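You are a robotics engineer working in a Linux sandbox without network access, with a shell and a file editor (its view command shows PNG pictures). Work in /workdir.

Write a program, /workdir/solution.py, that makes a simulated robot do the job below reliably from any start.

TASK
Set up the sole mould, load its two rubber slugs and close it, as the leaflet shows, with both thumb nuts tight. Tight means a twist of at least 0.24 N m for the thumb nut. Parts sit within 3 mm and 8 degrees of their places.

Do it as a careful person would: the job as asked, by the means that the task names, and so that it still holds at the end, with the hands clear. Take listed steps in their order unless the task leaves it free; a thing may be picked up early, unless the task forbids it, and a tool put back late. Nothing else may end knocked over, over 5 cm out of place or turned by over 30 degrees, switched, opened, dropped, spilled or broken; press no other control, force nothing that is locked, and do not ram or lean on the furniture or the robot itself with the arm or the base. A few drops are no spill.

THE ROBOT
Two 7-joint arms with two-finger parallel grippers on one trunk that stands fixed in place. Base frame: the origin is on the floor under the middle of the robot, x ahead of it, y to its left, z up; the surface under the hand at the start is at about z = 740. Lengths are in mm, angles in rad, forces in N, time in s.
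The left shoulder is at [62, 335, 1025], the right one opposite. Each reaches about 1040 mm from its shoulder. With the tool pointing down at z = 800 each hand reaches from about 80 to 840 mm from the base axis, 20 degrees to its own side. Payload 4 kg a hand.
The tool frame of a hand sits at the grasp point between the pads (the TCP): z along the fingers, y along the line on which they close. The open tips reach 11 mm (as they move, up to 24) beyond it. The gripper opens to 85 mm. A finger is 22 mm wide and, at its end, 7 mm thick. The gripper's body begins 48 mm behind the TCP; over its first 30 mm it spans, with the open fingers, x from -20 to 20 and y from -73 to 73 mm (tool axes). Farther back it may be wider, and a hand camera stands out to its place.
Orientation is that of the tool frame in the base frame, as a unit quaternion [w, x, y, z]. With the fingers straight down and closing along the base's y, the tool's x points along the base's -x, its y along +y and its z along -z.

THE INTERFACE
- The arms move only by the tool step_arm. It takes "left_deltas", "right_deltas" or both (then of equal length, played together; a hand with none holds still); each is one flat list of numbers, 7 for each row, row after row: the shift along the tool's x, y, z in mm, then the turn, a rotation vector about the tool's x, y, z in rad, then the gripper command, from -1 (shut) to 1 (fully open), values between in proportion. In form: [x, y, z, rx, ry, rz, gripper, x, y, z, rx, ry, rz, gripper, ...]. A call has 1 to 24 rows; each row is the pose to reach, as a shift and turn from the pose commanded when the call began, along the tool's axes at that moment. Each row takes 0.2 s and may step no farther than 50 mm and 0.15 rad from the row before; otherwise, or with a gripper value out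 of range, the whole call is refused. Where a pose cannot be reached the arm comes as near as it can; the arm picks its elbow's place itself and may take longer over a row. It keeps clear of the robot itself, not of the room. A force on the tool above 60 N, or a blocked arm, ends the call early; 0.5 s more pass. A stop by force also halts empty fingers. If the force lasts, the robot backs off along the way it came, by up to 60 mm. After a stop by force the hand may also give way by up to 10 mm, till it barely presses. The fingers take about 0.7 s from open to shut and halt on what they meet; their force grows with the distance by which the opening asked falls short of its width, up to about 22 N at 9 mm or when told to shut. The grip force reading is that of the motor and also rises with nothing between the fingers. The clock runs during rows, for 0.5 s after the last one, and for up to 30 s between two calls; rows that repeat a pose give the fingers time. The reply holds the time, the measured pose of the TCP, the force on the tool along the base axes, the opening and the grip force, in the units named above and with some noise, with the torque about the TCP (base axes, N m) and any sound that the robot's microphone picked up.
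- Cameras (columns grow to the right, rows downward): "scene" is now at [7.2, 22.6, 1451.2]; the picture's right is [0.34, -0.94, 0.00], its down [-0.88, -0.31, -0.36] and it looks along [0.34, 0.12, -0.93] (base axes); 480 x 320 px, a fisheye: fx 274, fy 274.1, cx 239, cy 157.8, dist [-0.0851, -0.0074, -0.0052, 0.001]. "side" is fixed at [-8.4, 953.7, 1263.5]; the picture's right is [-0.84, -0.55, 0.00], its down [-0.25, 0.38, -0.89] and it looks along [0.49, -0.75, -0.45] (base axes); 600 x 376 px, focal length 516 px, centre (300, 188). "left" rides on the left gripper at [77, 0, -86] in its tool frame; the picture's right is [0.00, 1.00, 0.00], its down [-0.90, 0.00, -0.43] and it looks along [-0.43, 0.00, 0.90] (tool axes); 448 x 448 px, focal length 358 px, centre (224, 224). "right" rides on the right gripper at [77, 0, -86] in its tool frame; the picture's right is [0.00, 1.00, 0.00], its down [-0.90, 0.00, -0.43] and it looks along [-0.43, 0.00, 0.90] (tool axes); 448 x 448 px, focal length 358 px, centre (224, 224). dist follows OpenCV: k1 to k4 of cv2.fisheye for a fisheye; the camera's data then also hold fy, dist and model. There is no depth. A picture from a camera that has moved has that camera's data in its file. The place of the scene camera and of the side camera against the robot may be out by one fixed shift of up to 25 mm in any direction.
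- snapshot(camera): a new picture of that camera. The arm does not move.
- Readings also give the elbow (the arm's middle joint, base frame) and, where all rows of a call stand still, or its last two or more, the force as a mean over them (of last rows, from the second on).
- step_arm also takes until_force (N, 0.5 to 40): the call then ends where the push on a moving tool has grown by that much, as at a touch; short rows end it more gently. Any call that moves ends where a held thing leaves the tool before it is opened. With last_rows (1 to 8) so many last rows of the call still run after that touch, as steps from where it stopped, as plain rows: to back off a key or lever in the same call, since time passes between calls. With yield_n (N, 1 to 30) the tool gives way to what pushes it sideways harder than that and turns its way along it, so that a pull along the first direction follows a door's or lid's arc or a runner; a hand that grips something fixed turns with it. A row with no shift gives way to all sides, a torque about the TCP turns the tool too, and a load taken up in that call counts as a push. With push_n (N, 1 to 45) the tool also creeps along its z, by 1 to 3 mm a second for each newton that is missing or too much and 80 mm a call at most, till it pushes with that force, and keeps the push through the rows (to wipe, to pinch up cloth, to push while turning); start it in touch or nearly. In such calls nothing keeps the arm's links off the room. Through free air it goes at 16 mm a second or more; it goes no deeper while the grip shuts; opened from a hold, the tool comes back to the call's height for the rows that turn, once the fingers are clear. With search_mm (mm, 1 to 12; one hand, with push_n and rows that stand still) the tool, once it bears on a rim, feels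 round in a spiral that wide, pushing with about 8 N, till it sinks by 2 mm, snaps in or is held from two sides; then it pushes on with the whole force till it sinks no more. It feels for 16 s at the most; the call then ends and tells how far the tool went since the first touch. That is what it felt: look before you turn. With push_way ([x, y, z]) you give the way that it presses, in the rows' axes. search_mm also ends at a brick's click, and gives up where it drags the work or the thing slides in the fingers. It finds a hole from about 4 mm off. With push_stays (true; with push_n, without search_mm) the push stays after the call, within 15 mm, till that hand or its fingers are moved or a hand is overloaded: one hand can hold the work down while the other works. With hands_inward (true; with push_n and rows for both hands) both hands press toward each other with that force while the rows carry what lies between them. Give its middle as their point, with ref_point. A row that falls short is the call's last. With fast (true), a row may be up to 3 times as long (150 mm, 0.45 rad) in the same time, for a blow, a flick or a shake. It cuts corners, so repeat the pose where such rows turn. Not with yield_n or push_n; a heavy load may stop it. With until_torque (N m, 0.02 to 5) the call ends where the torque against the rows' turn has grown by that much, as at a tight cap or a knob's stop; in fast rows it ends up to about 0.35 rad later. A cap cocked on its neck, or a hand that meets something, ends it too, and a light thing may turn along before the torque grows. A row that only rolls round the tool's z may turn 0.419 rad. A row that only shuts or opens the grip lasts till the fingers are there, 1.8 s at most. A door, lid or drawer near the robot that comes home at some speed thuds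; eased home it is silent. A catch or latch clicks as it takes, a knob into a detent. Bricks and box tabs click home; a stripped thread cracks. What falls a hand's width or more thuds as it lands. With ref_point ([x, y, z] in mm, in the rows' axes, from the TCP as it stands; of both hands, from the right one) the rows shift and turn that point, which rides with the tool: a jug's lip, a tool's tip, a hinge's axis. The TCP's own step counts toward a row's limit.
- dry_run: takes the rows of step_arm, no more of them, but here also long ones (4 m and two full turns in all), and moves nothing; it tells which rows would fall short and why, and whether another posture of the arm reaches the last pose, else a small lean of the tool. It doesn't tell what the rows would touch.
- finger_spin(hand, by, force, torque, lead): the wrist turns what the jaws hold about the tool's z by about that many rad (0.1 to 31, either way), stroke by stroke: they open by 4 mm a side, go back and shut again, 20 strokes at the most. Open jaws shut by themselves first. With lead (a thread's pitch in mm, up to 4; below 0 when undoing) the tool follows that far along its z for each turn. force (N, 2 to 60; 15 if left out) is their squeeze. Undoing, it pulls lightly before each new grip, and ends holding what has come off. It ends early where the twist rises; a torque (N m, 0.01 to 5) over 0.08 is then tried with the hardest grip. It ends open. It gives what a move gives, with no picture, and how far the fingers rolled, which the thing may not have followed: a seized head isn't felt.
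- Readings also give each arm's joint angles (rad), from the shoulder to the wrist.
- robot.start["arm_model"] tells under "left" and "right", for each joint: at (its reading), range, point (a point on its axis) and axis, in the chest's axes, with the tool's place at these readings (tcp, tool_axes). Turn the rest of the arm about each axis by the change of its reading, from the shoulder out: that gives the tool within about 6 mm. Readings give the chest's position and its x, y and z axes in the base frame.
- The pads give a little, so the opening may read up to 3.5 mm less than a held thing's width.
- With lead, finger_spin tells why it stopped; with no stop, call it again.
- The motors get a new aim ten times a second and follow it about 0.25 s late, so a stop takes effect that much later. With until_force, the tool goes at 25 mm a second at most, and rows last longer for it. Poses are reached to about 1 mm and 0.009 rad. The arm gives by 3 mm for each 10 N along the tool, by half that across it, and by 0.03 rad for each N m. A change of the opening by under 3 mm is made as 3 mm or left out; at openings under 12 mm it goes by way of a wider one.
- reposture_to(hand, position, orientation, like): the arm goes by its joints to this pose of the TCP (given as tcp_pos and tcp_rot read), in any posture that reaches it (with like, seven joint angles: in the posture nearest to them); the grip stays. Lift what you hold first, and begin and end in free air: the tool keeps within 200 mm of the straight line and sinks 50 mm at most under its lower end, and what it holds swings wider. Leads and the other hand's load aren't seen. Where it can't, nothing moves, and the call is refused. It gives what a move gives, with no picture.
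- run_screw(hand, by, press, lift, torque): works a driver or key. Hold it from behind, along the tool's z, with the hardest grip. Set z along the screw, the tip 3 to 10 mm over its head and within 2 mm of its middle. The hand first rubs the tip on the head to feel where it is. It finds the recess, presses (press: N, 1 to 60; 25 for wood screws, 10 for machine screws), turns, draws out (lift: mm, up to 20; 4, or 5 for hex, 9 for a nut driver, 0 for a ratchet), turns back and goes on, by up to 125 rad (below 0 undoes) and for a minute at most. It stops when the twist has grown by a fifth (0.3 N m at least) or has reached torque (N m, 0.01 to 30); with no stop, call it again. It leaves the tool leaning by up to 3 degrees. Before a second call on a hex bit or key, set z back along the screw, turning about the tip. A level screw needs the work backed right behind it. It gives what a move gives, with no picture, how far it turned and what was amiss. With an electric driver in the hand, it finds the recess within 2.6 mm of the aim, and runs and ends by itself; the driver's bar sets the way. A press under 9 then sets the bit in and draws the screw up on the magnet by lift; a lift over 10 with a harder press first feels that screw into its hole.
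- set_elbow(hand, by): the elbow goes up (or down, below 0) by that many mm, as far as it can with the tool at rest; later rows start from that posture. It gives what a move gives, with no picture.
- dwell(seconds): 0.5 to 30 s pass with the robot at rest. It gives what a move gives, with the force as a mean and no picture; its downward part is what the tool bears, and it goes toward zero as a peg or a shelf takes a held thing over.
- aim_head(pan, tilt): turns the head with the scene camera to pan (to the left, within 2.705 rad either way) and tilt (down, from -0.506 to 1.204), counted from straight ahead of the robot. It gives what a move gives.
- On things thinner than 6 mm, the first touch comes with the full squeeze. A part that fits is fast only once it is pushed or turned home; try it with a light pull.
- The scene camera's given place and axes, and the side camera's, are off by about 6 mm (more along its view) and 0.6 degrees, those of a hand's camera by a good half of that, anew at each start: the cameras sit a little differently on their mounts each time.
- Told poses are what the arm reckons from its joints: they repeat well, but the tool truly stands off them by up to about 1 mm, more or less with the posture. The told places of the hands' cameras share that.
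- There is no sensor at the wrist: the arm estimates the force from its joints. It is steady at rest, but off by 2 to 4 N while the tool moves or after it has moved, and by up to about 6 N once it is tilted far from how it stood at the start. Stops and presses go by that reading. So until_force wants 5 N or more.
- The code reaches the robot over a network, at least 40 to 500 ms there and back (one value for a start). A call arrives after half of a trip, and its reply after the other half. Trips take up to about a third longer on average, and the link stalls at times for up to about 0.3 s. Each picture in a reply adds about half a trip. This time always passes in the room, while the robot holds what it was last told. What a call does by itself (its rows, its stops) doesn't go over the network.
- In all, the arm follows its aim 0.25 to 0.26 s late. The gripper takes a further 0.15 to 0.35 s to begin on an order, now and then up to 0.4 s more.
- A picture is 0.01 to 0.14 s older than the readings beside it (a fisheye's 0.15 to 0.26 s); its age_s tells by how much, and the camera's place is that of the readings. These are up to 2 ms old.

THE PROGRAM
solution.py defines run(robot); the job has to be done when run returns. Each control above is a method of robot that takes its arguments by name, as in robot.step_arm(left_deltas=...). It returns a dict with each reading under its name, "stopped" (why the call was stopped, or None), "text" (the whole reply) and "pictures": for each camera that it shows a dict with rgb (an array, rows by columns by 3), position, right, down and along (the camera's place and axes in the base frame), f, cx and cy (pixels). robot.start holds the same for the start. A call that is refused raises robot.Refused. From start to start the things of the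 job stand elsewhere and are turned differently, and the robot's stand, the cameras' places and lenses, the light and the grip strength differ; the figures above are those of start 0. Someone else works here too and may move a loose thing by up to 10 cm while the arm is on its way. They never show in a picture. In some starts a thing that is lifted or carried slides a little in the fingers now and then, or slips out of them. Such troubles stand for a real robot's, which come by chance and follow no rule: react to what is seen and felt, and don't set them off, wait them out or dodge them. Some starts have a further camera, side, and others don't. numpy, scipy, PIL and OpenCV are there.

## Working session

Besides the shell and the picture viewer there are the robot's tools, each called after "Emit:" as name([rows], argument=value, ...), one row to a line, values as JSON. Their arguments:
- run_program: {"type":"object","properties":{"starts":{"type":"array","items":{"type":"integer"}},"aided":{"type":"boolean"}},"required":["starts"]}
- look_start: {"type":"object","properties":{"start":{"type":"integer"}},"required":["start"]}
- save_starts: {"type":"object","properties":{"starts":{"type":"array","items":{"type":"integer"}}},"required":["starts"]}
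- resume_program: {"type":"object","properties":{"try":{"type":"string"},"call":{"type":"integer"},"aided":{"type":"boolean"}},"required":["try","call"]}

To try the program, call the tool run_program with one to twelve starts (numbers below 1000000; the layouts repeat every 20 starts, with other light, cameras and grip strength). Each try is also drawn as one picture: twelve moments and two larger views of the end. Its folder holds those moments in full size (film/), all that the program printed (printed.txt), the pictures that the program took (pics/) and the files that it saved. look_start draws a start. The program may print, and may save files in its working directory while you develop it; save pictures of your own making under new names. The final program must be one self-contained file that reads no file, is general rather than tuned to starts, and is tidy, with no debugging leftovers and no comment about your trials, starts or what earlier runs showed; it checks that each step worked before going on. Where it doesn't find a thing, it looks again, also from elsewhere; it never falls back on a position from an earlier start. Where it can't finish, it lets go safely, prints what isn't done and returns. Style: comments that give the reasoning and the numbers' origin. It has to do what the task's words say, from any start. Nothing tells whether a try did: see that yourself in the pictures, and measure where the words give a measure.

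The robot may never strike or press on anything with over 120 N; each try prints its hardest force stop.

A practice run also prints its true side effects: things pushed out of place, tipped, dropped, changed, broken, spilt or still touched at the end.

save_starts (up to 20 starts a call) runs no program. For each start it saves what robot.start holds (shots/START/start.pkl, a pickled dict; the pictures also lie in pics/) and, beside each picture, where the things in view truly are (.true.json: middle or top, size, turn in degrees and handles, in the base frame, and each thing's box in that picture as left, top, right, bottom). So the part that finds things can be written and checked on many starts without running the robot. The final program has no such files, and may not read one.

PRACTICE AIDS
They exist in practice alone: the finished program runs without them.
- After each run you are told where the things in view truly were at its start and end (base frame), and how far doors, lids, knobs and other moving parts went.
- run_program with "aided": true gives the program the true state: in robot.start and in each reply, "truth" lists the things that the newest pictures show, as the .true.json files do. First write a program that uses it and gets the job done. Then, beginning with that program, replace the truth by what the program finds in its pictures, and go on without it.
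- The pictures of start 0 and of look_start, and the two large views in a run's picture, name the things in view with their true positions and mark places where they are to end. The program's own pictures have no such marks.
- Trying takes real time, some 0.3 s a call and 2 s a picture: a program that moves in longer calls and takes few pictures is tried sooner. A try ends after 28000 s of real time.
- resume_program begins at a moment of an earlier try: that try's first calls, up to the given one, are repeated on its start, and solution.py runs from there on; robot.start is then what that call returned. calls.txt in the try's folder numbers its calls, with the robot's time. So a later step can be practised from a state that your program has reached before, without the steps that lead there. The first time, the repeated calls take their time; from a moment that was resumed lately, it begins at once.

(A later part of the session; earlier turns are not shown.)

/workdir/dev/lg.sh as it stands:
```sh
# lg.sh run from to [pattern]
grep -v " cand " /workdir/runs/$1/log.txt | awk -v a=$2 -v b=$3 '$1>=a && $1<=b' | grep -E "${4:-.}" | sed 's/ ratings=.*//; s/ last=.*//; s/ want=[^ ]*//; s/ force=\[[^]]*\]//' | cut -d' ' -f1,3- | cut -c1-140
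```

Emit:
run_program(starts=[83,89,90,86,91,93,98,84,85,88,92,97], aided=true)

```text
start 83: the program ran to its end; ended at 1610 s after 680 calls; force stops 0; side effects: none; picture: runs/017_start83/film.png
truly, at the start (base frame, mm): guide pin middle [575.0, -124.0, 778.0], turned -90.0 degrees; guide pin middle [575.0, -188.0, 778.0], turned -90.0 degrees; guide pin middle [575.0, -252.0, 778.0], turned -90.0 degrees; guide pin middle [575.0, -316.0, 778.0], turned -90.0 degrees; core pin middle [588.0, 36.0, 752.0], turned -86.0 degrees; core pin middle [520.0, -379.0, 752.0], turned -150.0 degrees; core pin middle [499.0, -291.0, 761.0], turned -47.0 degrees; core pin middle [520.0, -316.0, 761.0], turned -90.0 degrees; heel tread plate middle [448.0, -135.0, 754.0], turned -90.0 degrees; size insert middle [448.0, -217.0, 754.0], turned -90.0 degrees; toe tread plate middle [448.0, -303.0, 754.0], turned -90.0 degrees; rubber slug middle [588.0, -23.0, 747.0], turned -168.0 degrees; rubber slug middle [328.0, -271.0, 756.0], turned -23.0 degrees; red cavity half middle [324.0, 357.0, 762.0], turned -91.0 degrees; silver cavity half middle [409.0, 355.0, 762.0], turned -91.0 degrees; mould lid middle [556.0, 430.0, 777.0], turned -116.0 degrees
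truly, at the end (base frame, mm): guide pin middle [450.0, 145.0, 777.0], turned -96.0 degrees; guide pin middle [450.0, -3.0, 777.0], turned -83.0 degrees; guide pin middle [530.0, 144.0, 777.0], turned -79.0 degrees; guide pin middle [530.0, -4.0, 777.0], turned -95.0 degrees; core pin middle [490.0, 136.0, 776.0], turned -75.0 degrees; core pin middle [496.0, 5.0, 776.0], turned -148.0 degrees; core pin middle [491.0, 49.0, 776.0], turned -45.0 degrees; heel tread plate middle [490.0, 115.0, 769.0], turned -90.0 degrees; size insert middle [490.0, 70.0, 769.0], turned -90.0 degrees; toe tread plate middle [491.0, 25.0, 769.0], turned -90.0 degrees; rubber slug middle [491.0, 114.0, 781.0], turned -137.0 degrees; rubber slug middle [490.0, 26.0, 781.0], turned -11.0 degrees; red cavity half middle [463.0, 71.0, 777.0], turned -90.0 degrees; silver cavity half middle [517.0, 70.0, 777.0], turned -90.0 degrees; mould lid middle [491.0, 70.0, 812.0], turned -90.0 degrees; clamp collar middle [490.0, 176.0, 803.0], turned -112.0 degrees
the toe plate left the fingers; trying again
the core pin left the fingers; trying again
The mould is loaded and closed, and both thumb nuts are tight.

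start 89: the program ran to its end; ended at 2138 s after 727 calls; force stops 0; side effects: none; picture: runs/017_start89/film.png
truly, at the start (base frame, mm): guide pin middle [575.0, 26.0, 778.0], turned -90.0 degrees; guide pin middle [575.0, -38.0, 778.0], turned -90.0 degrees; guide pin middle [575.0, -102.0, 778.0], turned -90.0 degrees; guide pin middle [575.0, -166.0, 778.0], turned -90.0 degrees; core pin middle [599.0, 188.0, 752.0], turned -10.0 degrees; core pin middle [569.0, 78.0, 745.0], turned 0.0 degrees; core pin middle [520.0, -102.0, 761.0], turned -90.0 degrees; core pin middle [520.0, -166.0, 761.0], turned -90.0 degrees; heel tread plate middle [312.0, 64.0, 754.0], turned -114.0 degrees; size insert middle [461.0, -89.0, 754.0], turned -76.0 degrees; toe tread plate middle [448.0, -153.0, 754.0], turned -90.0 degrees; rubber slug middle [625.0, 127.0, 747.0], turned 83.0 degrees; rubber slug middle [354.0, 157.0, 747.0], turned 171.0 degrees; red cavity half middle [324.0, 413.0, 762.0], turned 81.0 degrees; silver cavity half middle [425.0, 510.0, 762.0], turned -90.0 degrees; mould lid middle [536.0, 590.0, 777.0], turned -80.0 degrees
truly, at the end (base frame, mm): guide pin middle [450.0, 146.0, 777.0], turned -95.0 degrees; guide pin middle [530.0, 146.0, 777.0], turned -97.0 degrees; guide pin middle [530.0, 294.0, 777.0], turned -101.0 degrees; guide pin middle [450.0, 294.0, 777.0], turned -112.0 degrees; core pin middle [490.0, 242.0, 776.0], turned -11.0 degrees; core pin middle [491.0, 286.0, 776.0], turned 59.0 degrees; core pin middle [491.0, 199.0, 776.0], turned -93.0 degrees; core pin middle [496.0, 155.0, 776.0], turned -88.0 degrees; heel tread plate middle [490.0, 265.0, 769.0], turned -91.0 degrees; size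 insert middle [490.0, 220.0, 769.0], turned -90.0 degrees; toe tread plate middle [491.0, 175.0, 769.0], turned -90.0 degrees; rubber slug middle [491.0, 264.0, 781.0], turned 86.0 degrees; rubber slug middle [490.0, 177.0, 781.0], turned 173.0 degrees; red cavity half middle [463.0, 220.0, 777.0], turned -90.0 degrees; silver cavity half middle [517.0, 220.0, 777.0], turned -90.0 degrees; mould lid middle [489.0, 219.0, 812.0], turned -90.0 degrees
the collar is not where it was; trying again
the collar is not where it was; trying again
the collar is not where it was; trying again
The mould is loaded and closed, and both thumb nuts are tight.

start 90: the program ran to its end; ended at 1614 s after 595 calls; force stops 0; side effects: none; picture: runs/017_start90/film.png
truly, at the start (base frame, mm): guide pin middle [575.0, 26.0, 778.0], turned -90.0 degrees; guide pin middle [575.0, -38.0, 778.0], turned -90.0 degrees; guide pin middle [575.0, -102.0, 778.0], turned -90.0 degrees; guide pin middle [575.0, -166.0, 778.0], turned -90.0 degrees; core pin middle [608.0, 251.0, 752.0], turned 142.0 degrees; core pin middle [349.0, 90.0, 752.0], turned -106.0 degrees; core pin middle [520.0, -102.0, 761.0], turned -90.0 degrees; core pin middle [520.0, -166.0, 761.0], turned -90.0 degrees; heel tread plate middle [453.0, 44.0, 754.0], turned 138.0 degrees; size insert middle [476.0, -54.0, 754.0], turned -90.0 degrees; toe tread plate middle [448.0, -153.0, 754.0], turned -90.0 degrees; rubber slug middle [330.0, 179.0, 747.0], turned -95.0 degrees; rubber slug middle [371.0, 49.0, 756.0], turned 107.0 degrees; red cavity half middle [342.0, 421.0, 762.0], turned -77.0 degrees; silver cavity half middle [435.0, 502.0, 762.0], turned 88.0 degrees; mould lid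 middle [538.0, 510.0, 778.0], turned -90.0 degrees
truly, at the end (base frame, mm): guide pin middle [450.0, 146.0, 777.0], turned -83.0 degrees; guide pin middle [530.0, 146.0, 777.0], turned -88.0 degrees; guide pin middle [450.0, 294.0, 777.0], turned -92.0 degrees; guide pin middle [530.0, 294.0, 777.0], turned -108.0 degrees; core pin middle [490.0, 242.0, 776.0], turned 140.0 degrees; core pin middle [495.0, 155.0, 776.0], turned -113.0 degrees; heel tread plate middle [490.0, 265.0, 769.0], turned -89.0 degrees; size insert middle [490.0, 220.0, 769.0], turned -90.0 degrees; toe tread plate middle [491.0, 175.0, 769.0], turned -90.0 degrees; rubber slug middle [490.0, 177.0, 781.0], turned -90.0 degrees; rubber slug middle [490.0, 263.0, 781.0], turned 112.0 degrees; red cavity half middle [463.0, 220.0, 777.0], turned -90.0 degrees; silver cavity half middle [517.0, 220.0, 777.0], turned -90.0 degrees; mould lid middle [489.0, 219.0, 812.0], turned -90.0 degrees; clamp collar middle [489.0, 114.0, 803.0], turned 156.0 degrees; clamp collar middle [490.0, 326.0, 803.0], turned 109.0 degrees
the collar is not where it was; trying again
The mould is loaded and closed, and both thumb nuts are tight.

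start 86: the program ran to its end; ended at 1658 s after 615 calls; force stops 0; side effects: none; picture: runs/017_start86/film.png
truly, at the start (base frame, mm): guide pin middle [575.0, 76.0, 778.0], turned -90.0 degrees; guide pin middle [575.0, 12.0, 778.0], turned -90.0 degrees; guide pin middle [575.0, -52.0, 778.0], turned -90.0 degrees; guide pin middle [575.0, -116.0, 778.0], turned -90.0 degrees; core pin middle [362.0, -18.0, 761.0], turned -16.0 degrees; core pin middle [697.0, -207.0, 752.0], turned -120.0 degrees; core pin middle [520.0, -52.0, 761.0], turned -90.0 degrees; core pin middle [520.0, -116.0, 761.0], turned -90.0 degrees; heel tread plate middle [725.0, -95.0, 745.0], turned -95.0 degrees; size insert middle [468.0, -20.0, 754.0], turned -66.0 degrees; toe tread plate middle [448.0, -103.0, 754.0], turned -90.0 degrees; rubber slug middle [351.0, 297.0, 747.0], turned -46.0 degrees; rubber slug middle [478.0, -208.0, 747.0], turned -43.0 degrees; red cavity half middle [356.0, 539.0, 762.0], turned -87.0 degrees; silver cavity half middle [439.0, 559.0, 762.0], turned -86.0 degrees; mould lid middle [589.0, 611.0, 776.0], turned 90.0 degrees
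truly, at the end (base frame, mm): guide pin middle [530.0, 196.0, 777.0], turned -88.0 degrees; guide pin middle [530.0, 344.0, 777.0], turned -79.0 degrees; guide pin middle [450.0, 196.0, 777.0], turned -79.0 degrees; guide pin middle [450.0, 344.0, 777.0], turned -87.0 degrees; core pin middle [490.0, 250.0, 776.0], turned -11.0 degrees; core pin middle [489.0, 293.0, 776.0], turned -90.0 degrees; heel tread plate middle [490.0, 315.0, 769.0], turned -91.0 degrees; size insert middle [490.0, 270.0, 769.0], turned -90.0 degrees; toe tread plate middle [490.0, 225.0, 769.0], turned -90.0 degrees; rubber slug middle [491.0, 226.0, 781.0], turned -42.0 degrees; rubber slug middle [490.0, 313.0, 781.0], turned -46.0 degrees; red cavity half middle [463.0, 270.0, 777.0], turned -90.0 degrees; silver cavity half middle [517.0, 269.0, 777.0], turned -90.0 degrees; mould lid middle [490.0, 271.0, 812.0], turned 90.0 degrees; clamp collar middle [490.0, 376.0, 803.0], turned -158.0 degrees; clamp collar middle [490.0, 164.0, 803.0], turned 175.0 degrees
The mould is loaded and closed, and both thumb nuts are tight.

start 91: the program ran to its end; ended at 1650 s after 685 calls; force stops 0; side effects: none; picture: runs/017_start91/film.png
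truly, at the start (base frame, mm): guide pin middle [625.0, -24.0, 778.0], turned -90.0 degrees; guide pin middle [625.0, -88.0, 778.0], turned -90.0 degrees; guide pin middle [625.0, -152.0, 778.0], turned -90.0 degrees; guide pin middle [625.0, -216.0, 778.0], turned -90.0 degrees; core pin middle [356.0, 101.0, 752.0], turned -12.0 degrees; core pin middle [630.0, 138.0, 752.0], turned 46.0 degrees; core pin middle [563.0, -244.0, 761.0], turned 170.0 degrees; core pin middle [570.0, -216.0, 761.0], turned -90.0 degrees; heel tread plate middle [731.0, -190.0, 745.0], turned -96.0 degrees; size insert middle [437.0, -77.0, 754.0], turned -127.0 degrees; toe tread plate middle [479.0, -202.0, 754.0], turned -172.0 degrees; rubber slug middle [420.0, 204.0, 747.0], turned 99.0 degrees; rubber slug middle [343.0, 145.0, 747.0], turned 3.0 degrees; red cavity half middle [363.0, 312.0, 762.0], turned -89.0 degrees; silver cavity half middle [464.0, 454.0, 762.0], turned -89.0 degrees; mould lid middle [629.0, 530.0, 775.0], turned 122.0 degrees
truly, at the end (base frame, mm): guide pin middle [580.0, 244.0, 777.0], turned -101.0 degrees; guide pin middle [580.0, 96.0, 777.0], turned -88.0 degrees; guide pin middle [500.0, 244.0, 777.0], turned -111.0 degrees; guide pin middle [500.0, 96.0, 777.0], turned -84.0 degrees; core pin middle [544.0, 105.0, 776.0], turned -7.0 degrees; core pin middle [540.0, 192.0, 776.0], turned 47.0 degrees; core pin middle [540.0, 237.0, 776.0], turned 160.0 degrees; heel tread plate middle [539.0, 215.0, 769.0], turned -90.0 degrees; size insert middle [539.0, 170.0, 769.0], turned -90.0 degrees; toe tread plate middle [540.0, 125.0, 769.0], turned -90.0 degrees; rubber slug middle [540.0, 214.0, 781.0], turned 81.0 degrees; rubber slug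 middle [540.0, 127.0, 781.0], turned 23.0 degrees; red cavity half middle [513.0, 169.0, 777.0], turned -90.0 degrees; silver cavity half middle [567.0, 170.0, 777.0], turned -90.0 degrees; mould lid middle [539.0, 170.0, 812.0], turned 90.0 degrees; clamp collar middle [540.0, 277.0, 803.0], turned 136.0 degrees
the thumb nut is not where it was; trying again
The mould is loaded and closed, and both thumb nuts are tight.

start 93: the program ran to its end; ended at 832 s after 457 calls; force stops 0; side effects: none; picture: runs/017_start93/film.png
truly, at the start (base frame, mm): guide pin middle [625.0, -124.0, 778.0], turned -90.0 degrees; guide pin middle [625.0, -188.0, 778.0], turned -90.0 degrees; guide pin middle [625.0, -252.0, 778.0], turned -90.0 degrees; guide pin middle [625.0, -316.0, 778.0], turned -90.0 degrees; core pin middle [638.0, 147.0, 752.0], turned -34.0 degrees; core pin middle [386.0, -217.0, 761.0], turned -57.0 degrees; core pin middle [532.0, -324.0, 761.0], turned 72.0 degrees; core pin middle [570.0, -316.0, 761.0], turned -90.0 degrees; heel tread plate middle [501.0, -107.0, 754.0], turned -73.0 degrees; size insert middle [461.0, -208.0, 754.0], turned 147.0 degrees; toe tread plate middle [457.0, -299.0, 754.0], turned 110.0 degrees; rubber slug middle [391.0, -23.0, 747.0], turned -116.0 degrees; rubber slug middle [640.0, -13.0, 747.0], turned -126.0 degrees; red cavity half middle [348.0, 197.0, 761.0], turned -87.0 degrees; silver cavity half middle [477.0, 346.0, 762.0], turned -90.0 degrees; mould lid middle [590.0, 347.0, 778.0], turned -90.0 degrees
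truly, at the end (base frame, mm): guide pin middle [625.0, -124.0, 778.0], turned -90.0 degrees; guide pin middle [625.0, -188.0, 778.0], turned -90.0 degrees; guide pin middle [625.0, -252.0, 778.0], turned -90.0 degrees; guide pin middle [625.0, -316.0, 778.0], turned -90.0 degrees; core pin middle [638.0, 147.0, 752.0], turned -34.0 degrees; core pin middle [386.0, -217.0, 761.0], turned -57.0 degrees; core pin middle [532.0, -324.0, 761.0], turned 72.0 degrees; core pin middle [570.0, -316.0, 761.0], turned -90.0 degrees; heel tread plate middle [501.0, -107.0, 754.0], turned -73.0 degrees; size insert middle [461.0, -208.0, 754.0], turned 147.0 degrees; toe tread plate middle [457.0, -299.0, 754.0], turned 110.0 degrees; rubber slug middle [391.0, -23.0, 747.0], turned -116.0 degrees; rubber slug middle [640.0, -13.0, 747.0], turned -126.0 degrees; red cavity half middle [348.0, 197.0, 761.0], turned -87.0 degrees; silver cavity half middle [477.0, 346.0, 762.0], turned -90.0 degrees; mould lid middle [590.0, 347.0, 778.0], turned -90.0 degrees
the left arm finds no way; trying again
the left arm finds no way; trying again
the left arm finds no way; trying again
the left arm finds no way; trying again
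the left arm finds no way; trying again
the left arm finds no way; trying again
the left arm finds no way; trying again
the left arm finds no way; trying again
the left arm finds no way; trying again
Not done: the size insert and the parts after it are not fitted.

start 98: the program ran to its end; ended at 1641 s after 619 calls; force stops 0; side effects: none; picture: runs/017_start98/film.png
truly, at the start (base frame, mm): guide pin middle [525.0, 26.0, 778.0], turned -90.0 degrees; guide pin middle [525.0, -38.0, 778.0], turned -90.0 degrees; guide pin middle [525.0, -102.0, 778.0], turned -90.0 degrees; guide pin middle [525.0, -166.0, 778.0], turned -90.0 degrees; core pin middle [293.0, 292.0, 752.0], turned 138.0 degrees; core pin middle [672.0, -245.0, 752.0], turned 91.0 degrees; core pin middle [470.0, -102.0, 761.0], turned -90.0 degrees; core pin middle [470.0, -166.0, 761.0], turned -90.0 degrees; heel tread plate middle [407.0, -278.0, 745.0], turned 140.0 degrees; size insert middle [354.0, -48.0, 754.0], turned -8.0 degrees; toe tread plate middle [398.0, -153.0, 754.0], turned -90.0 degrees; rubber slug middle [541.0, -220.0, 753.0], turned 173.0 degrees; rubber slug middle [426.0, 2.0, 756.0], turned 108.0 degrees; red cavity half middle [268.0, 559.0, 762.0], turned 95.0 degrees; silver cavity half middle [369.0, 495.0, 762.0], turned 95.0 degrees; mould lid middle [494.0, 532.0, 778.0], turned -98.0 degrees
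truly, at the end (base frame, mm): guide pin middle [400.0, 146.0, 777.0], turned -100.0 degrees; guide pin middle [480.0, 146.0, 777.0], turned -90.0 degrees; guide pin middle [480.0, 294.0, 777.0], turned -98.0 degrees; guide pin middle [400.0, 294.0, 777.0], turned -83.0 degrees; core pin middle [441.0, 243.0, 776.0], turned 134.0 degrees; heel tread plate middle [440.0, 266.0, 769.0], turned -90.0 degrees; size insert middle [440.0, 220.0, 769.0], turned -90.0 degrees; toe tread plate middle [441.0, 175.0, 769.0], turned -90.0 degrees; rubber slug middle [441.0, 177.0, 781.0], turned 76.0 degrees; red cavity half middle [414.0, 221.0, 777.0], turned -90.0 degrees; silver cavity half middle [467.0, 220.0, 777.0], turned -90.0 degrees; mould lid middle [440.0, 221.0, 812.0], turned -90.0 degrees; clamp collar middle [440.0, 114.0, 803.0], turned -91.0 degrees; clamp collar middle [440.0, 326.0, 803.0], turned 123.0 degrees; thumb nut middle [440.0, 114.0, 816.0], turned -145.0 degrees; thumb nut middle [440.0, 326.0, 816.0], turned -119.0 degrees
the core pin left the fingers; trying again
the slug left the fingers; trying again
The mould is loaded and closed, and both thumb nuts are tight.

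start 84: the program ran to its end; ended at 1511 s after 605 calls; force stops 0; side effects: none; picture: runs/017_start84/film.png
truly, at the start (base frame, mm): guide pin middle [575.0, -74.0, 778.0], turned -90.0 degrees; guide pin middle [575.0, -138.0, 778.0], turned -90.0 degrees; guide pin middle [575.0, -202.0, 778.0], turned -90.0 degrees; guide pin middle [575.0, -266.0, 778.0], turned -90.0 degrees; core pin middle [761.0, -279.0, 752.0], turned -151.0 degrees; core pin middle [376.0, -287.0, 761.0], turned -96.0 degrees; core pin middle [540.0, -202.0, 761.0], turned -94.0 degrees; core pin middle [520.0, -266.0, 761.0], turned -90.0 degrees; heel tread plate middle [345.0, 168.0, 745.0], turned -76.0 degrees; size insert middle [435.0, -108.0, 754.0], turned 47.0 degrees; toe tread plate middle [448.0, -253.0, 754.0], turned -90.0 degrees; rubber slug middle [291.0, 52.0, 747.0], turned 130.0 degrees; rubber slug middle [360.0, -217.0, 756.0], turned -150.0 degrees; red cavity half middle [352.0, 484.0, 762.0], turned -91.0 degrees; silver cavity half middle [430.0, 396.0, 762.0], turned -89.0 degrees; mould lid middle [542.0, 399.0, 778.0], turned -89.0 degrees
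truly, at the end (base frame, mm): guide pin middle [450.0, 47.0, 777.0], turned -83.0 degrees; guide pin middle [450.0, 195.0, 777.0], turned -92.0 degrees; guide pin middle [530.0, 194.0, 777.0], turned -95.0 degrees; guide pin middle [530.0, 46.0, 777.0], turned -88.0 degrees; core pin middle [490.0, 187.0, 776.0], turned -142.0 degrees; core pin middle [490.0, 142.0, 776.0], turned -101.0 degrees; core pin middle [495.0, 55.0, 776.0], turned -94.0 degrees; core pin middle [490.0, 99.0, 776.0], turned -84.0 degrees; heel tread plate middle [489.0, 165.0, 769.0], turned -90.0 degrees; size insert middle [490.0, 120.0, 769.0], turned -90.0 degrees; toe tread plate middle [491.0, 75.0, 769.0], turned -90.0 degrees; rubber slug middle [491.0, 78.0, 781.0], turned 129.0 degrees; rubber slug middle [490.0, 163.0, 781.0], turned -146.0 degrees; red cavity half middle [463.0, 121.0, 777.0], turned -90.0 degrees; silver cavity half middle [517.0, 120.0, 777.0], turned -90.0 degrees; mould lid middle [490.0, 120.0, 812.0], turned -90.0 degrees
The mould is loaded and closed, and both thumb nuts are tight.

start 85: the program ran to its end; ended at 1387 s after 596 calls; force stops 0; side effects: none; picture: runs/017_start85/film.png
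truly, at the start (base frame, mm): guide pin middle [525.0, -124.0, 778.0], turned -90.0 degrees; guide pin middle [525.0, -188.0, 778.0], turned -90.0 degrees; guide pin middle [525.0, -252.0, 778.0], turned -90.0 degrees; guide pin middle [525.0, -316.0, 778.0], turned -90.0 degrees; core pin middle [540.0, -26.0, 752.0], turned -114.0 degrees; core pin middle [275.0, -182.0, 761.0], turned 170.0 degrees; core pin middle [489.0, -303.0, 761.0], turned 34.0 degrees; core pin middle [451.0, -321.0, 761.0], turned 167.0 degrees; heel tread plate middle [297.0, 157.0, 745.0], turned 47.0 degrees; size insert middle [398.0, -217.0, 754.0], turned -90.0 degrees; toe tread plate middle [371.0, -296.0, 754.0], turned -33.0 degrees; rubber slug middle [257.0, -265.0, 756.0], turned 53.0 degrees; rubber slug middle [534.0, 69.0, 747.0], turned -1.0 degrees; red cavity half middle [273.0, 317.0, 762.0], turned 80.0 degrees; silver cavity half middle [375.0, 360.0, 762.0], turned -90.0 degrees; mould lid middle [488.0, 360.0, 778.0], turned -90.0 degrees
truly, at the end (base frame, mm): guide pin middle [399.0, 144.0, 777.0], turned -85.0 degrees; guide pin middle [400.0, -4.0, 777.0], turned -92.0 degrees; guide pin middle [480.0, 144.0, 777.0], turned -95.0 degrees; guide pin middle [480.0, -4.0, 777.0], turned -85.0 degrees; core pin middle [445.0, 6.0, 776.0], turned 170.0 degrees; core pin middle [440.0, 137.0, 776.0], turned 34.0 degrees; core pin middle [440.0, 49.0, 776.0], turned 172.0 degrees; heel tread plate middle [440.0, 115.0, 769.0], turned -89.0 degrees; size insert middle [439.0, 70.0, 769.0], turned -90.0 degrees; toe tread plate middle [440.0, 25.0, 769.0], turned -90.0 degrees; rubber slug middle [440.0, 26.0, 781.0], turned 41.0 degrees; rubber slug middle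 [441.0, 113.0, 781.0], turned 47.0 degrees; red cavity half middle [413.0, 69.0, 777.0], turned -90.0 degrees; silver cavity half middle [467.0, 70.0, 777.0], turned -90.0 degrees; mould lid middle [488.0, 360.0, 778.0], turned -90.0 degrees; clamp collar middle [502.0, -437.0, 745.0], turned 133.0 degrees
Giving up: a lid is nowhere to be seen.
the left arm finds no way; trying again
the left arm finds no way; trying again
the left arm finds no way; trying again
Not done: the lid and the parts after it are not fitted.

start 88: the program ran to its end; ended at 1689 s after 658 calls; force stops 0; side effects: none; picture: runs/017_start88/film.png
truly, at the start (base frame, mm): guide pin middle [525.0, -74.0, 778.0], turned -90.0 degrees; guide pin middle [525.0, -138.0, 778.0], turned -90.0 degrees; guide pin middle [525.0, -202.0, 778.0], turned -90.0 degrees; guide pin middle [525.0, -266.0, 778.0], turned -90.0 degrees; core pin middle [297.0, 171.0, 752.0], turned 33.0 degrees; core pin middle [579.0, -296.0, 752.0], turned 29.0 degrees; core pin middle [470.0, -202.0, 761.0], turned -90.0 degrees; core pin middle [470.0, -266.0, 761.0], turned -90.0 degrees; heel tread plate middle [299.0, 64.0, 745.0], turned -152.0 degrees; size insert middle [372.0, -198.0, 754.0], turned -107.0 degrees; toe tread plate middle [411.0, -288.0, 754.0], turned -72.0 degrees; rubber slug middle [317.0, 220.0, 747.0], turned 65.0 degrees; rubber slug middle [239.0, -8.0, 747.0], turned -60.0 degrees; red cavity half middle [278.0, 400.0, 762.0], turned -92.0 degrees; silver cavity half middle [364.0, 397.0, 762.0], turned -92.0 degrees; mould lid middle [476.0, 394.0, 778.0], turned -92.0 degrees
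truly, at the end (base frame, mm): guide pin middle [480.0, 46.0, 777.0], turned -83.0 degrees; guide pin middle [400.0, 46.0, 777.0], turned -78.0 degrees; guide pin middle [400.0, 194.0, 777.0], turned -83.0 degrees; guide pin middle [480.0, 194.0, 777.0], turned -98.0 degrees; core pin middle [440.0, 142.0, 776.0], turned 37.0 degrees; core pin middle [445.0, 55.0, 776.0], turned 26.0 degrees; core pin middle [440.0, 99.0, 776.0], turned -94.0 degrees; core pin middle [439.0, 186.0, 776.0], turned -90.0 degrees; heel tread plate middle [439.0, 165.0, 769.0], turned -89.0 degrees; size insert middle [439.0, 120.0, 769.0], turned -90.0 degrees; toe tread plate middle [440.0, 75.0, 769.0], turned -90.0 degrees; rubber slug middle [440.0, 77.0, 781.0], turned 70.0 degrees; rubber slug middle [441.0, 165.0, 781.0], turned -63.0 degrees; red cavity half middle [413.0, 121.0, 777.0], turned -90.0 degrees; silver cavity half middle [467.0, 120.0, 777.0], turned -90.0 degrees; mould lid middle [440.0, 121.0, 812.0], turned -90.0 degrees
the silver half left the fingers; trying again
the red half left the fingers; trying again
The mould is loaded and closed, and both thumb nuts are tight.

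start 92: the program ran to its end; ended at 1839 s after 645 calls; force stops 0; side effects: none; picture: runs/017_start92/film.png
truly, at the start (base frame, mm): guide pin middle [625.0, 76.0, 778.0], turned -90.0 degrees; guide pin middle [625.0, 12.0, 778.0], turned -90.0 degrees; guide pin middle [625.0, -52.0, 778.0], turned -90.0 degrees; guide pin middle [625.0, -116.0, 778.0], turned -90.0 degrees; core pin middle [399.0, 213.0, 752.0], turned -165.0 degrees; core pin middle [772.0, -131.0, 752.0], turned -140.0 degrees; core pin middle [570.0, -52.0, 761.0], turned -90.0 degrees; core pin middle [570.0, -116.0, 761.0], turned -90.0 degrees; heel tread plate middle [362.0, -14.0, 754.0], turned -166.0 degrees; size insert middle [498.0, -17.0, 754.0], turned -90.0 degrees; toe tread plate middle [498.0, -103.0, 754.0], turned -90.0 degrees; rubber slug middle [600.0, -225.0, 747.0], turned 102.0 degrees; rubber slug middle [370.0, 84.0, 756.0], turned -77.0 degrees; red cavity half middle [364.0, 503.0, 762.0], turned -92.0 degrees; silver cavity half middle [470.0, 514.0, 762.0], turned -113.0 degrees; mould lid middle [653.0, 616.0, 772.0], turned -91.0 degrees
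truly, at the end (base frame, mm): guide pin middle [580.0, 344.0, 777.0], turned -95.0 degrees; guide pin middle [580.0, 196.0, 777.0], turned -87.0 degrees; guide pin middle [500.0, 344.0, 777.0], turned -96.0 degrees; guide pin middle [500.0, 196.0, 777.0], turned -86.0 degrees; core pin middle [540.0, 250.0, 776.0], turned -169.0 degrees; core pin middle [546.0, 206.0, 776.0], turned -121.0 degrees; core pin middle [540.0, 291.0, 776.0], turned -91.0 degrees; core pin middle [541.0, 335.0, 776.0], turned -95.0 degrees; heel tread plate middle [540.0, 315.0, 769.0], turned -90.0 degrees; size insert middle [540.0, 270.0, 769.0], turned -90.0 degrees; toe tread plate middle [541.0, 225.0, 769.0], turned -90.0 degrees; rubber slug middle [541.0, 227.0, 781.0], turned 87.0 degrees; rubber slug middle [541.0, 314.0, 781.0], turned -78.0 degrees; red cavity half middle [514.0, 270.0, 777.0], turned -90.0 degrees; silver cavity half middle [567.0, 270.0, 777.0], turned -90.0 degrees; mould lid middle [540.0, 269.0, 812.0], turned -90.0 degrees
the lid is not where it was; trying again
The mould is loaded and closed, and both thumb nuts are tight.

start 97: the program ran to its end; ended at 868 s after 452 calls; force stops 0; side effects: none; picture: runs/017_start97/film.png
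truly, at the start (base frame, mm): guide pin middle [575.0, 76.0, 778.0], turned -90.0 degrees; guide pin middle [575.0, 12.0, 778.0], turned -90.0 degrees; guide pin middle [575.0, -52.0, 778.0], turned -90.0 degrees; guide pin middle [575.0, -116.0, 778.0], turned -90.0 degrees; core pin middle [357.0, 111.0, 761.0], turned -157.0 degrees; core pin middle [509.0, 112.0, 761.0], turned 108.0 degrees; core pin middle [540.0, -90.0, 761.0], turned 158.0 degrees; core pin middle [520.0, -116.0, 761.0], turned -90.0 degrees; heel tread plate middle [320.0, 231.0, 745.0], turned 42.0 degrees; size insert middle [448.0, -17.0, 754.0], turned -90.0 degrees; toe tread plate middle [457.0, -101.0, 754.0], turned -116.0 degrees; rubber slug middle [393.0, 199.0, 747.0], turned -74.0 degrees; rubber slug middle [604.0, 174.0, 747.0], turned -23.0 degrees; red cavity half middle [356.0, 418.0, 762.0], turned -76.0 degrees; silver cavity half middle [446.0, 551.0, 762.0], turned -89.0 degrees; mould lid middle [623.0, 583.0, 775.0], turned 177.0 degrees
truly, at the end (base frame, mm): guide pin middle [530.0, 344.0, 777.0], turned -97.0 degrees; guide pin middle [530.0, 196.0, 777.0], turned -83.0 degrees; guide pin middle [450.0, 196.0, 777.0], turned -86.0 degrees; guide pin middle [450.0, 344.0, 777.0], turned -85.0 degrees; core pin middle [490.0, 249.0, 776.0], turned -162.0 degrees; core pin middle [491.0, 292.0, 776.0], turned 102.0 degrees; core pin middle [495.0, 206.0, 776.0], turned 161.0 degrees; heel tread plate middle [490.0, 315.0, 769.0], turned -90.0 degrees; size insert middle [489.0, 270.0, 769.0], turned -90.0 degrees; toe tread plate middle [491.0, 225.0, 769.0], turned -90.0 degrees; rubber slug middle [491.0, 227.0, 781.0], turned -114.0 degrees; rubber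 slug middle [491.0, 314.0, 781.0], turned -74.0 degrees; red cavity half middle [463.0, 270.0, 777.0], turned -90.0 degrees; silver cavity half middle [517.0, 270.0, 777.0], turned -90.0 degrees; mould lid middle [489.0, 270.0, 812.0], turned 90.0 degrees; clamp collar middle [296.0, 163.0, 745.0], turned -90.0 degrees
the toe plate is not where it was; trying again
the collar is not where it was; trying again
the collar is not where it was; trying again
the collar is not where it was; trying again
the right arm finds no way; trying again
the right arm finds no way; trying again
the right arm finds no way; trying again
the right arm finds no way; trying again
the right arm finds no way; trying again
the right arm finds no way; trying again
Not done: the collar and the parts after it are not fitted.
```

```bash
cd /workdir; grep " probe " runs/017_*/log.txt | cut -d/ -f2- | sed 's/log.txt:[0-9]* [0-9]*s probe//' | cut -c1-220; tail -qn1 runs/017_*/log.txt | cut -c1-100
```

```text
017_start83/ free=-0.07 m0=0.03 yaw=[0.49 1.1 1.6 2.3 2.8 3.4 4.5 4.9] M=[-0.12 -0.11 -0.1 -0.1 -0.24 -0.15 -0.16 -0.22]
017_start83/ free=-0.1 m0=-0.15 yaw=[0.16 0.97 1.5 2.4 3.0 3.8 4.3 5.3] M=[-0.04 -0.07 -0.09 -0.05 -0.05 -0.07 -0.02 -0.03]
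017_start84/ free=0.39 m0=0.39 yaw=[0.41 1.2 2.1 2.7 3.2 3.8 4.7 5.2] M=[-0.09 -0.07 -0.1 -0.02 -0.02 -0.14 -0.11 -0.06]
017_start84/ free=0.26 m0=0.24 yaw=[0.16 1.1 1.6 2.5 2.9 3.8 4.4 5.4] M=[-0.06 -0.08 -0.07 -0.11 -0.09 -0.16 -0.15 -0.11]
017_start86/ free=0.05 m0=0.14 yaw=[0.24 0.81 1.8 2.3 3.1 3.6 4.6 4.9] M=[-0.11 -0.06 -0.09 -0.18 -0.19 -0.11 -0.02 -0.11]
017_start86/ free=0.16 m0=0.19 yaw=[0.24 1.1 1.5 2.4 2.8 3.8 4.2 5.2] M=[-0.04 -0.11 -0.11 -0.14 -0.11 -0.17 -0.14 -0.18]
017_start88/ free=0.15 m0=0.16 yaw=[0.11 0.72 1.5 2.3 3.1 3.4 4.3 4.9] M=[-0.2 -0.46 -0.2 -0.25 -0.33 -0.22 -0.37 -0.23]
017_start88/ free=0.04 m0=0.01 yaw=[0.26 0.98 1.6 2.5 2.9 3.7 4.2 5.3] M=[-0.06 -0.13 -0.15 -0.15 -0.14 -0.13 -0.15 -0.15]
017_start89/ free=0.11 m0=0.11 yaw=[0.26 0.77 1.8 2.4 2.9 3.9 4.4 5.4] M=[-0.12 -0.08 -0.09 -0.01 -0.04 -0.18 -0.09 -0.12]
017_start89/ free=0.04 m0=0.01 yaw=[0.2 1.1 1.6 2.5 3.0 3.6 4.6 5.1] M=[-0.1 -0.1 -0.08 -0.05 -0.03 -0.02 -0.07 -0.04]
017_start90/ free=0.11 m0=0.04 yaw=[0.25 1.1 1.6 2.6 3.1 3.9 4.5 5.2] M=[-0.1 -0.16 -0.12 -0.05 -0.07 -0.01 0.07 -0.03]
017_start90/ free=0.14 m0=0.2 yaw=[0.25 0.82 1.6 2.3 2.9 3.6 4.2 4.8] M=[-0.06 -0.06 -0.07 -0.03 -0.04 -0.1 -0.03 -0.11]
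017_start91/ free=0.07 m0=0.06 yaw=[0.32 0.73 1.7 2.3 2.8 3.9 4.6 5.1] M=[-0.07 -0.04 -0.04 0 0.05 0.07 0.08 0.05]
017_start91/ free=0.04 m0=0.03 yaw=[0.32 1.1 1.6 2.5 3.0 3.6 4.7 5.2] M=[-0.06 -0.08 -0.1 -0.1 -0.1 -0.13 0 -0.08]
017_start92/ free=-0.14 m0=-0.13 yaw=[0.25 0.66 1.6 2.1 2.9 3.5 4.2 4.8] M=[-0.08 -0.07 -0.01 -0.09 -0.08 -0.06 -0.08 -0.06]
017_start92/ free=-0.04 m0=0.1 yaw=[0.57 0.98 1.9 2.3 3.3 3.8 4.2 5.0] M=[-0.03 -0.07 -0.13 -0.19 -0.25 -0.22 -0.25 -0.24]
017_start98/ free=0.1 m0=0.06 yaw=[0.25 0.82 1.7 2.5 3.1 3.8 4.4 5.2] M=[-0.17 0.06 -0.05 -0.08 -0.09 0.02 0.06 0]
017_start98/ free=0.06 m0=0.07 yaw=[0.16 1.1 1.6 2.5 3.0 3.9 4.4 5.3] M=[-0.09 -0.11 -0.08 -0.09 -0.05 -0.04 -0.02 -0.03]
680 1610s END real=2031.0 cpu=64.1
605 1511s END real=1920.7 cpu=57.7
596 1386s END real=1176.3 cpu=63.1
615 1657s END real=2049.2 cpu=59.2
658 1689s END real=2082.8 cpu=66.3
727 2137s END real=2317.3 cpu=75.5
595 1614s END real=1975.4 cpu=61.2
685 1650s END real=2031.0 cpu=61.8
645 1838s END real=2101.1 cpu=60.3
457 832s END real=669.5 cpu=45.6
452 868s END real=845.7 cpu=60.4
619 1640s END real=1973.7 cpu=61.8
```

```bash
cd /workdir; sh dev/lg.sh 017_start93 0 100 | head -c 3500; echo; sh dev/lg.sh 017_start97 380 460 | head -c 4000
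```

```text
66 reply stopped=None extra={'left hand out of reach, approached as far as the arm can': 'row 7 (row 7: joint 1 at its end (1 is at the shou
68 reply stopped=None extra={'left hand out of reach, approached as far as the arm can': 'row 4 (row 4: joint 1 at its end (1 is at the shou
70 reply stopped=None extra={'left hand out of reach, approached as far as the arm can': 'row 3 (row 3: joint 1 at its end (1 is at the shou
71 TROUBLE text=the left arm finds no way

380 near err=[0.02 0.03 0.27]
381 down err=[-0.38 -0.17 -1.0] width=16.1
384 mould base s0.80 n=93 off=[-0.1 0.08 -0.09 -0.04]
384 seated lid s0.91 tru[0.42 -0.73 -0.82]t0 off=[0.59 -0.5 -0.71] turn=[-0.04 0.17 0.18]
395 measure collar s0.84 [427.9 347.4 772.8] t80 joint=0.34 moved=[-3.7 2.6 -3.7]
395 TROUBLE text=the collar is not where it was
399 base base s0.90 moved=[0.33 0.06]
399 mould base s0.86 n=94 off=[-0.19 0.32 -0.05 -0.06]
399 seated lid s0.82 tru[0.44 -0.39 -0.83]t0 off=[0.49 -0.38 -0.76] turn=[0.22 0.03 0.2]
399 mould base s0.86 n=91 off=[-0.21 0.31 -0.06 -0.06]
399 seated collar s0.06 off=[0.56 0.87 -0.16] turn=[0.12 0.03 0.06]
399 mould base s0.86 n=94 off=[-0.19 0.33 -0.05 -0.07]
399 seated collar s0.05 off=[0.21 2.2 0.12] turn=[0.27 0.22 0.06]
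406 plan right collar c6.6 p26 o16 seat[490.0 164.0]
408 measure collar s0.06 [431.1 207.5 805.5] t82 joint=0.47 moved=[-0.42 2.0 28.6]
408 TROUBLE text=the collar is not where it was
414 base base s0.83 moved=[0.07 0.02]
414 mould base s0.76 n=143 off=[-0.05 0.07 -0.01 -0.02]
414 seated lid s0.82 tru[0.61 -0.6 -0.81]t0 off=[0.45 -0.35 -0.78] turn=[-0.05 0.05 0.12]
414 mould base s0.76 n=139 off=[-0.04 0.08 -0.01 -0.03]
414 seated collar s0.05 off=[-0.58 5.0 -0.07] turn=[-0.11 -0.11 0.03]
414 mould base s0.76 n=142 off=[-0.04 0.09 -0.01 -0.03]
414 seated collar s0.07 off=[4.6 -4.8 0.28] turn=[0.33 0.35 0.03]
421 plan left collar c7.1 p90 o16 RELAY[426.0 -44.0]
424 measure collar s0.05 [551.5 166.9 773.9] t96 joint=0.21 moved=[-1.1 -1.7 -2.9]
424 TROUBLE text=the collar is not where it was
429 base base s0.90 moved=[0.29 0.04]
429 mould base s0.86 n=102 off=[-0.28 0.06 -0.04 -0.03]
429 seated lid s0.82 tru[0.25 -0.76 -0.81]t0 off=[0.61 -0.48 -0.75] turn=[0.36 0.04 0.15]
429 mould base s0.86 n=101 off=[-0.28 -0 -0.06 -0.02]
429 seated collar s0.08 off=[0.03 2.0 -0.15] turn=[0.03 -0.44 -0.03]
429 mould base s0.86 n=100 off=[-0.27 -0 -0.06 -0.02]
429 seated collar s0.05 off=[3.5 -1.3 0.49] turn=[-0.05 0.09 0.03]
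433 plan right collar c7.1 p26 o16 seat[490.0 164.0]
435 reply stopped=None extra={'right hand out of reach, approached as far as the arm can': 'row 2 (row 2: the arm would meet the other arm; 
436 reply stopped=None extra={'right hand out of reach, approached as far as the arm can': 'row 1 (row 1: the arm would meet the other arm; 
437 reply stopped=None extra={'right hand out of reach, approached as far as the arm can': 'row 1 (row 1: the arm would meet the other arm; 
437 TROUBLE text=the right arm finds no way
438 reply stopped=None extra={'right hand out of reach, approached as far as the arm can': 'row 1 (row 1: the arm would meet the other arm; 
439 reply stopped=None extra={'right hand out of reach, approached as far as the arm can': 'row 1 (row 1: the arm would meet the other arm; 
440 reply stopped=None extra={'right hand out of reach, approached as far as the arm can': 'row 1 (row 1: the arm would meet the other arm; 
440 TROUBLE text=the right arm finds no way
441 reply stopped=None extra={'right hand out of reach, approached as far as the arm can': 'row 1 (row 1: the arm would meet the other arm; 
442 reply stopped=None extra={'right hand out of reach, approached as far as the arm can': 'row 1 (row 1: the arm would meet the other arm; 
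443 reply stopped=None extra={'right hand out of reach, approached as far as the arm can': 'row 1 (row 1: the arm would meet the other arm; 
443 TROUBLE text=the right arm finds no way
444 reply stopped=None extra={'right hand out of reach, approached as far as the arm can': 'row 1 (row 1: the arm would meet the other arm; 
445 reply stopped=None extra={'right hand out of reach, approached as far as the arm can': 'row 1 (row 1: the arm would meet the other arm; 
446 reply stopped=None extra={'right hand out of reach, approached as far as the arm can': 'row 1 (row 1: the arm would meet the other arm; 
447 reply stopped=None extra={'right hand out of reach, approached as far as the arm can': 'row 1 (row 1: the arm would me
```

```bash
cd /workdir; for r in 83 88 98; do grep -E " (spin|nut) " runs/017_start$r/log.txt | sed 's/ lid=.*//' | cut -d' ' -f1,3- | cut -c1-150; echo; done | head -c 7000
```

```text
70 cand thumb nut s0.90 [328.7 63.5 748.0] t0
70 cand thumb nut s0.86 [455.2 -443.0 748.0] t0
524 plan right thumb nut c2.1 p0 o16 seat[490.0 -36.0]
526 measure thumb nut s0.88 [456.0 -443.5 748.0] t0 joint=0.92 moved=[0.79 -0.5 0.02] last=[0.11 0.08 0.01] ratings=[0.88 0.98]
526 plan right thumb nut c2.0 p0 o16 seat[490.0 -36.0]
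530 grasp thumb nut s1.00 short=0.86 width=31.9 want=31.3 force=[0.5 -0.7 -0.3]
536 load thumb nut s0.77 rated=[0.77 0.77] off=[-0.16 0.03 0.07 -0.03 0.24 0.02]
542 seated thumb nut s0.88 off=[-0.06 -0.18 -0.06] turn=[0.03 0.56 -0.16] ratings=[0.88 0.97]
549 plan left thumb nut c2.5 p0 o16 seat[490.0 176.0]
554 measure thumb nut s0.91 [328.7 63.2 748.0] t0 joint=0.96 moved=[0.08 -0.36 0] last=[0.09 0 -0] ratings=[0.91 0.98]
554 plan left thumb nut c2.2 p0 o16 seat[490.0 176.0]
557 grasp thumb nut s1.00 short=0.23 width=31.9 want=31.3 force=[-0.6 -1.9 -0.8]
560 load thumb nut s0.81 rated=[0.81 0.8] off=[-0.03 0.04 0.01 0.05 0.01 0.02]
566 seated thumb nut s0.86 off=[-0.81 0.08 0.31] turn=[-0.16 -0.11 -0.09] ratings=[0.86 0.99]
568 nut thumb nut s0.87 off=[-0.04 0.15 0.15] z=53.7
570 spin rolled=15.0 strokes=6 stopped= sunk=2.8 xy=[-0.09 -0.46] force=[-1.7 -1.2 1.4]
574 nut thumb nut s0.83 off=[0.4 -0.3 0.6] z=54.1
576 spin rolled=15.0 strokes=6 stopped= sunk=3.4 xy=[-0.39 0.14] force=[-0.2 -1.2 0.4]
581 nut thumb nut s0.89 off=[-0.23 -0.07 -0.56] z=49.5
583 spin rolled=15.0 strokes=6 stopped= sunk=2.9 xy=[0.01 0.04] force=[-1.0 -2.2 -1.0]
592 nut thumb nut s0.87 off=[-0.1 0.03 -0.96] z=49.6
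594 spin rolled=15.0 strokes=6 stopped= sunk=2.6 xy=[0.11 0.54] force=[-0.5 0.7 0.9]
602 nut thumb nut s0.86 off=[-0.32 0.42 1.0] z=47.0
604 spin rolled=7.9 strokes=4 stopped=o the torque asked for sunk=2.5 xy=[0.51 0.24] force=[-0.5 -2.4 1.0]
609 nut thumb nut s0.85 off=[-0.23 0.12 0.27] z=46.2
611 spin rolled=7.9 strokes=5 stopped=o the torque asked for sunk=1.3 xy=[-0.09 0.34] force=[0.6 -0.4 1.0]
615 nut thumb nut s0.88 off=[0.04 -0.14 -0.95] z=44.1
617 spin rolled=0 strokes=2 stopped=o the torque asked for sunk=-0.2 xy=[-0.09 -0.16] force=[-0.3 -2.0 1.0]
621 nut thumb nut s0.85 off=[-0.01 -0.43 0.84] z=45.2
623 spin rolled=0.04 strokes=2 stopped=o the torque asked for sunk=-0.6 xy=[0.01 -1.1] force=[-1.4 -0.8 1.1]
627 nut thumb nut s0.85 off=[-0.02 0.05 -0.15] z=44.0
654 nut thumb nut s0.85 off=[0.05 -0.43 -0.3] z=44.9

69 cand thumb nut s0.89 [315.1 -291.7 755.7] t1
69 cand thumb nut s0.74 [256.5 -89.7 757.0] t0
500 plan left thumb nut c2.0 p0 o16 seat[440.0 226.0]
502 measure thumb nut s0.78 [256.4 -88.1 757.0] t0 joint=0.82 moved=[-0.12 1.6 0.04] last=[-0.14 -0.3 0.01] ratings=[0.78 0.99]
502 plan left thumb nut c1.8 p0 o16 seat[440.0 226.0]
505 grasp thumb nut s1.00 short=0.58 width=30.8 want=31.3 force=[1.1 0.9 0.5]
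508 load thumb nut s0.72 rated=[0.72 0.74] off=[-0.17 0 0.16 -0.02 0.33 -0.01]
514 seated thumb nut s0.74 off=[-0.68 -0.26 0.23] turn=[-0.26 0.45 -0.04] ratings=[0.74 0.99]
517 plan left thumb nut c2.6 p0 o16 seat[439.0 14.0]
519 measure thumb nut s0.87 [315.3 -290.4 757.0] t0 joint=0.87 moved=[0.24 1.3 1.3] last=[-0.1 -0.12 0.01] ratings=[0.87 0.97]
519 plan left thumb nut c2.3 p0 o16 seat[439.0 14.0]
523 grasp thumb nut s1.00 short=0.54 width=30.8 want=31.3 force=[0.9 1.5 2.5]
526 load thumb nut s0.67 rated=[0.67 0.68] off=[0.09 -0.07 0.21 -0 0.27 0.01]
532 seated thumb nut s0.83 off=[0.33 0.97 0.02] turn=[-0.11 -0.46 -0.01] ratings=[0.83 0.99]
534 nut thumb nut s0.77 off=[-0.37 -0.2 -0.44] z=53.1
536 spin rolled=15.0 strokes=6 stopped= sunk=3.9 xy=[-0.44 -0.27] force=[1.4 1.5 -0.8]
541 nut thumb nut s0.82 off=[-0.1 0.07 0.2] z=53.7
543 spin rolled=14.1 strokes=6 stopped= sunk=3.4 xy=[0.18 0.13] force=[1.7 0.1 -0.5]
549 nut thumb nut s0.83 off=[-0.54 0.14 0.6] z=50.1
551 spin rolled=15.0 strokes=6 stopped= sunk=2.3 xy=[-0.44 0.13] force=[2.3 1.8 1.1]
556 nut thumb nut s0.79 off=[0.31 -0.14 -0.07] z=50.2
558 spin rolled=15.0 strokes=6 stopped= sunk=2.6 xy=[0.28 -0.17] force=[1.2 2.6 1.1]
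565 nut thumb nut s0.82 off=[-0.37 -0.01 -0.37] z=46.1
567 spin rolled=8.5 strokes=6 stopped=o the torque asked for sunk=1.8 xy=[-1.1 -0.57] force=[1.0 0.7 0.1]
572 nut thumb nut s0.87 off=[0.02 -0.05 0.06] z=46.7
574 spin rolled=9.0 strokes=6 stopped=o the torque asked for sunk=1.9 xy=[0.08 -0.27] force=[-1.0 1.7 -1.1]
580 nut thumb nut s0.87 off=[-0.41 -0.35 0.35] z=44.5
582 spin rolled=0.02 strokes=2 stopped=o the torque asked for sunk=-0.1 xy=[-0.44 -0.37] force=[1.6 -0.7 -0.1]
586 nut thumb nut s0.83 off=[0.17 -0.3 0.36] z=44.9
588 spin rolled=4.1 strokes=4 stopped=o the torque asked for sunk=-0.8 xy=[0.08 0.43] force=[3.2 -0.1 -0.7]
592 nut thumb nut s0.85 off=[-0.64 -0.29 -0.03] z=44.4
594 spin rolled=2.3 strokes=6 stopped=o the torque asked for sunk=-0.2 xy=[0.06 -0.97] force=[1.1 2.3 0.6]
598 nut thumb nut s0.80 off=[0.5 -0.27 0.94] z=44.9
600 spin rolled=0.04 strokes=2 stopped=o the torque asked for sunk=0 xy=[0.18 0.03] force=[0.9 1.6 -0.1]
605 nut thumb nut s0.80 off=[-0.2 -0.14 0.3] z=44.3
607 spin rolled=0.04 strokes=2 stopped=o the torque asked for sunk=-0.3 xy=[-0.34 -0.37] force=[0.9 1.6 0.4]
611 nut thumb nut s0.83 off=[-0.52 -0.22 -0.44] z=43.8
635 nut thumb nut s0.85 off=[0.46 -0.27 0.62] z=45.6

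67 cand thumb nut s1.00 [303.7 -302.4 748.0] t0
67 cand thumb nut s0.86 [287.2 129.0 748.0] t0
67 cand thumb nut s0.43 [399.3 -123.5 773.0] t119
474 plan right thumb nut c2.3 p0 o16 seat[441.0 114.0]
477 measure thumb nut s0.92 [286.6 128.6 748.0] t0 tru[0.59 -0.45 0.01]t0 joint=0.95 moved=[-0.58 -0.41 0.02] last=[0.1 -0.1 -0.01] ratings=[0.92 0.93
477 plan right thumb nut c1.8 p0 o16 seat[441.0 114.0]
481 grasp thumb nut s1.00 tru[0.59 -0.45 0.01]t0 short=0.61 width=31.2 want=31.3 force=[0.5 0.9 1.6]
484 load thumb nut s0.80 tru[0.37 -0.35 0.06]t0 rated=[0.8 0.81] off=[0.16 0.01 0.24 0.03 0.09 0.02]
490 seated thumb nut s0.83 tru[0.27 0.2 0.51]t0 off=[0.11 0.05 0.02] turn=[0.06 -0.02 -0.16] ratings=[0.83 0.94]
497 plan left thumb nut c3.3 p0 o16 seat[441.0 326.0]
500 measure thumb nut s0.87 [303.4 -303.1 748.0] t0 joint=0.9 moved=[-0.31 -0.65 0.02] last=[-0.2 0.11 0.01] ratings=[0.87 0.97]
500 plan left thumb nut c2.5 p0 o16 seat[441.0 326.0]
503 grasp thumb nut s1.00 short=0.55 width=31.6 want=31.3 force=[-0.3 -1.3 1.3]
508 load thumb nut s0.83 rated=[0.83 0.83] off=[-0.02 -0.01 -0.03 -0.02 0.04 0.02]
514 seated thumb nut s0.88 off=[0.4 -0.25 -0.09] turn=[-0.09 -0.51 0.07] ratings=[0.88 0.99]
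516 nut thumb nut s0.88 off=[-0.31 0.28 -0.6] z=52.9
518 spin rolled=15.0 strokes=6 stopped= sunk=3.3 xy=[-0.69 -0.12] force=[-0.3 -2.6 1.0]
523 nut thumb nut s0.84 tru[0.77 -0.65 1.2]t0 off=[0.19 -0.57 0.73] z=54.2
525 spin rolled=15.0 strokes=6 stopped= sunk=4.0 xy=[-0.38 -0.62] force=[-0.8 -1.6 0.2]
531 nut thumb nut s0.84 off=[-0.34 0.35 0.17] z=49.5
533 spin rolled=15.0 strokes=6 stopped= sunk=3.6 xy=[0.21 -0.32] force=[-0.5 -1.8 -0.7]
539 nut thumb nut s0.85 tru[0.96 -1.1 2.4]t0 off=[0.38 -1 0.79] z=51.4
541 spin rolled=15.0 strokes=6 stopped=
```

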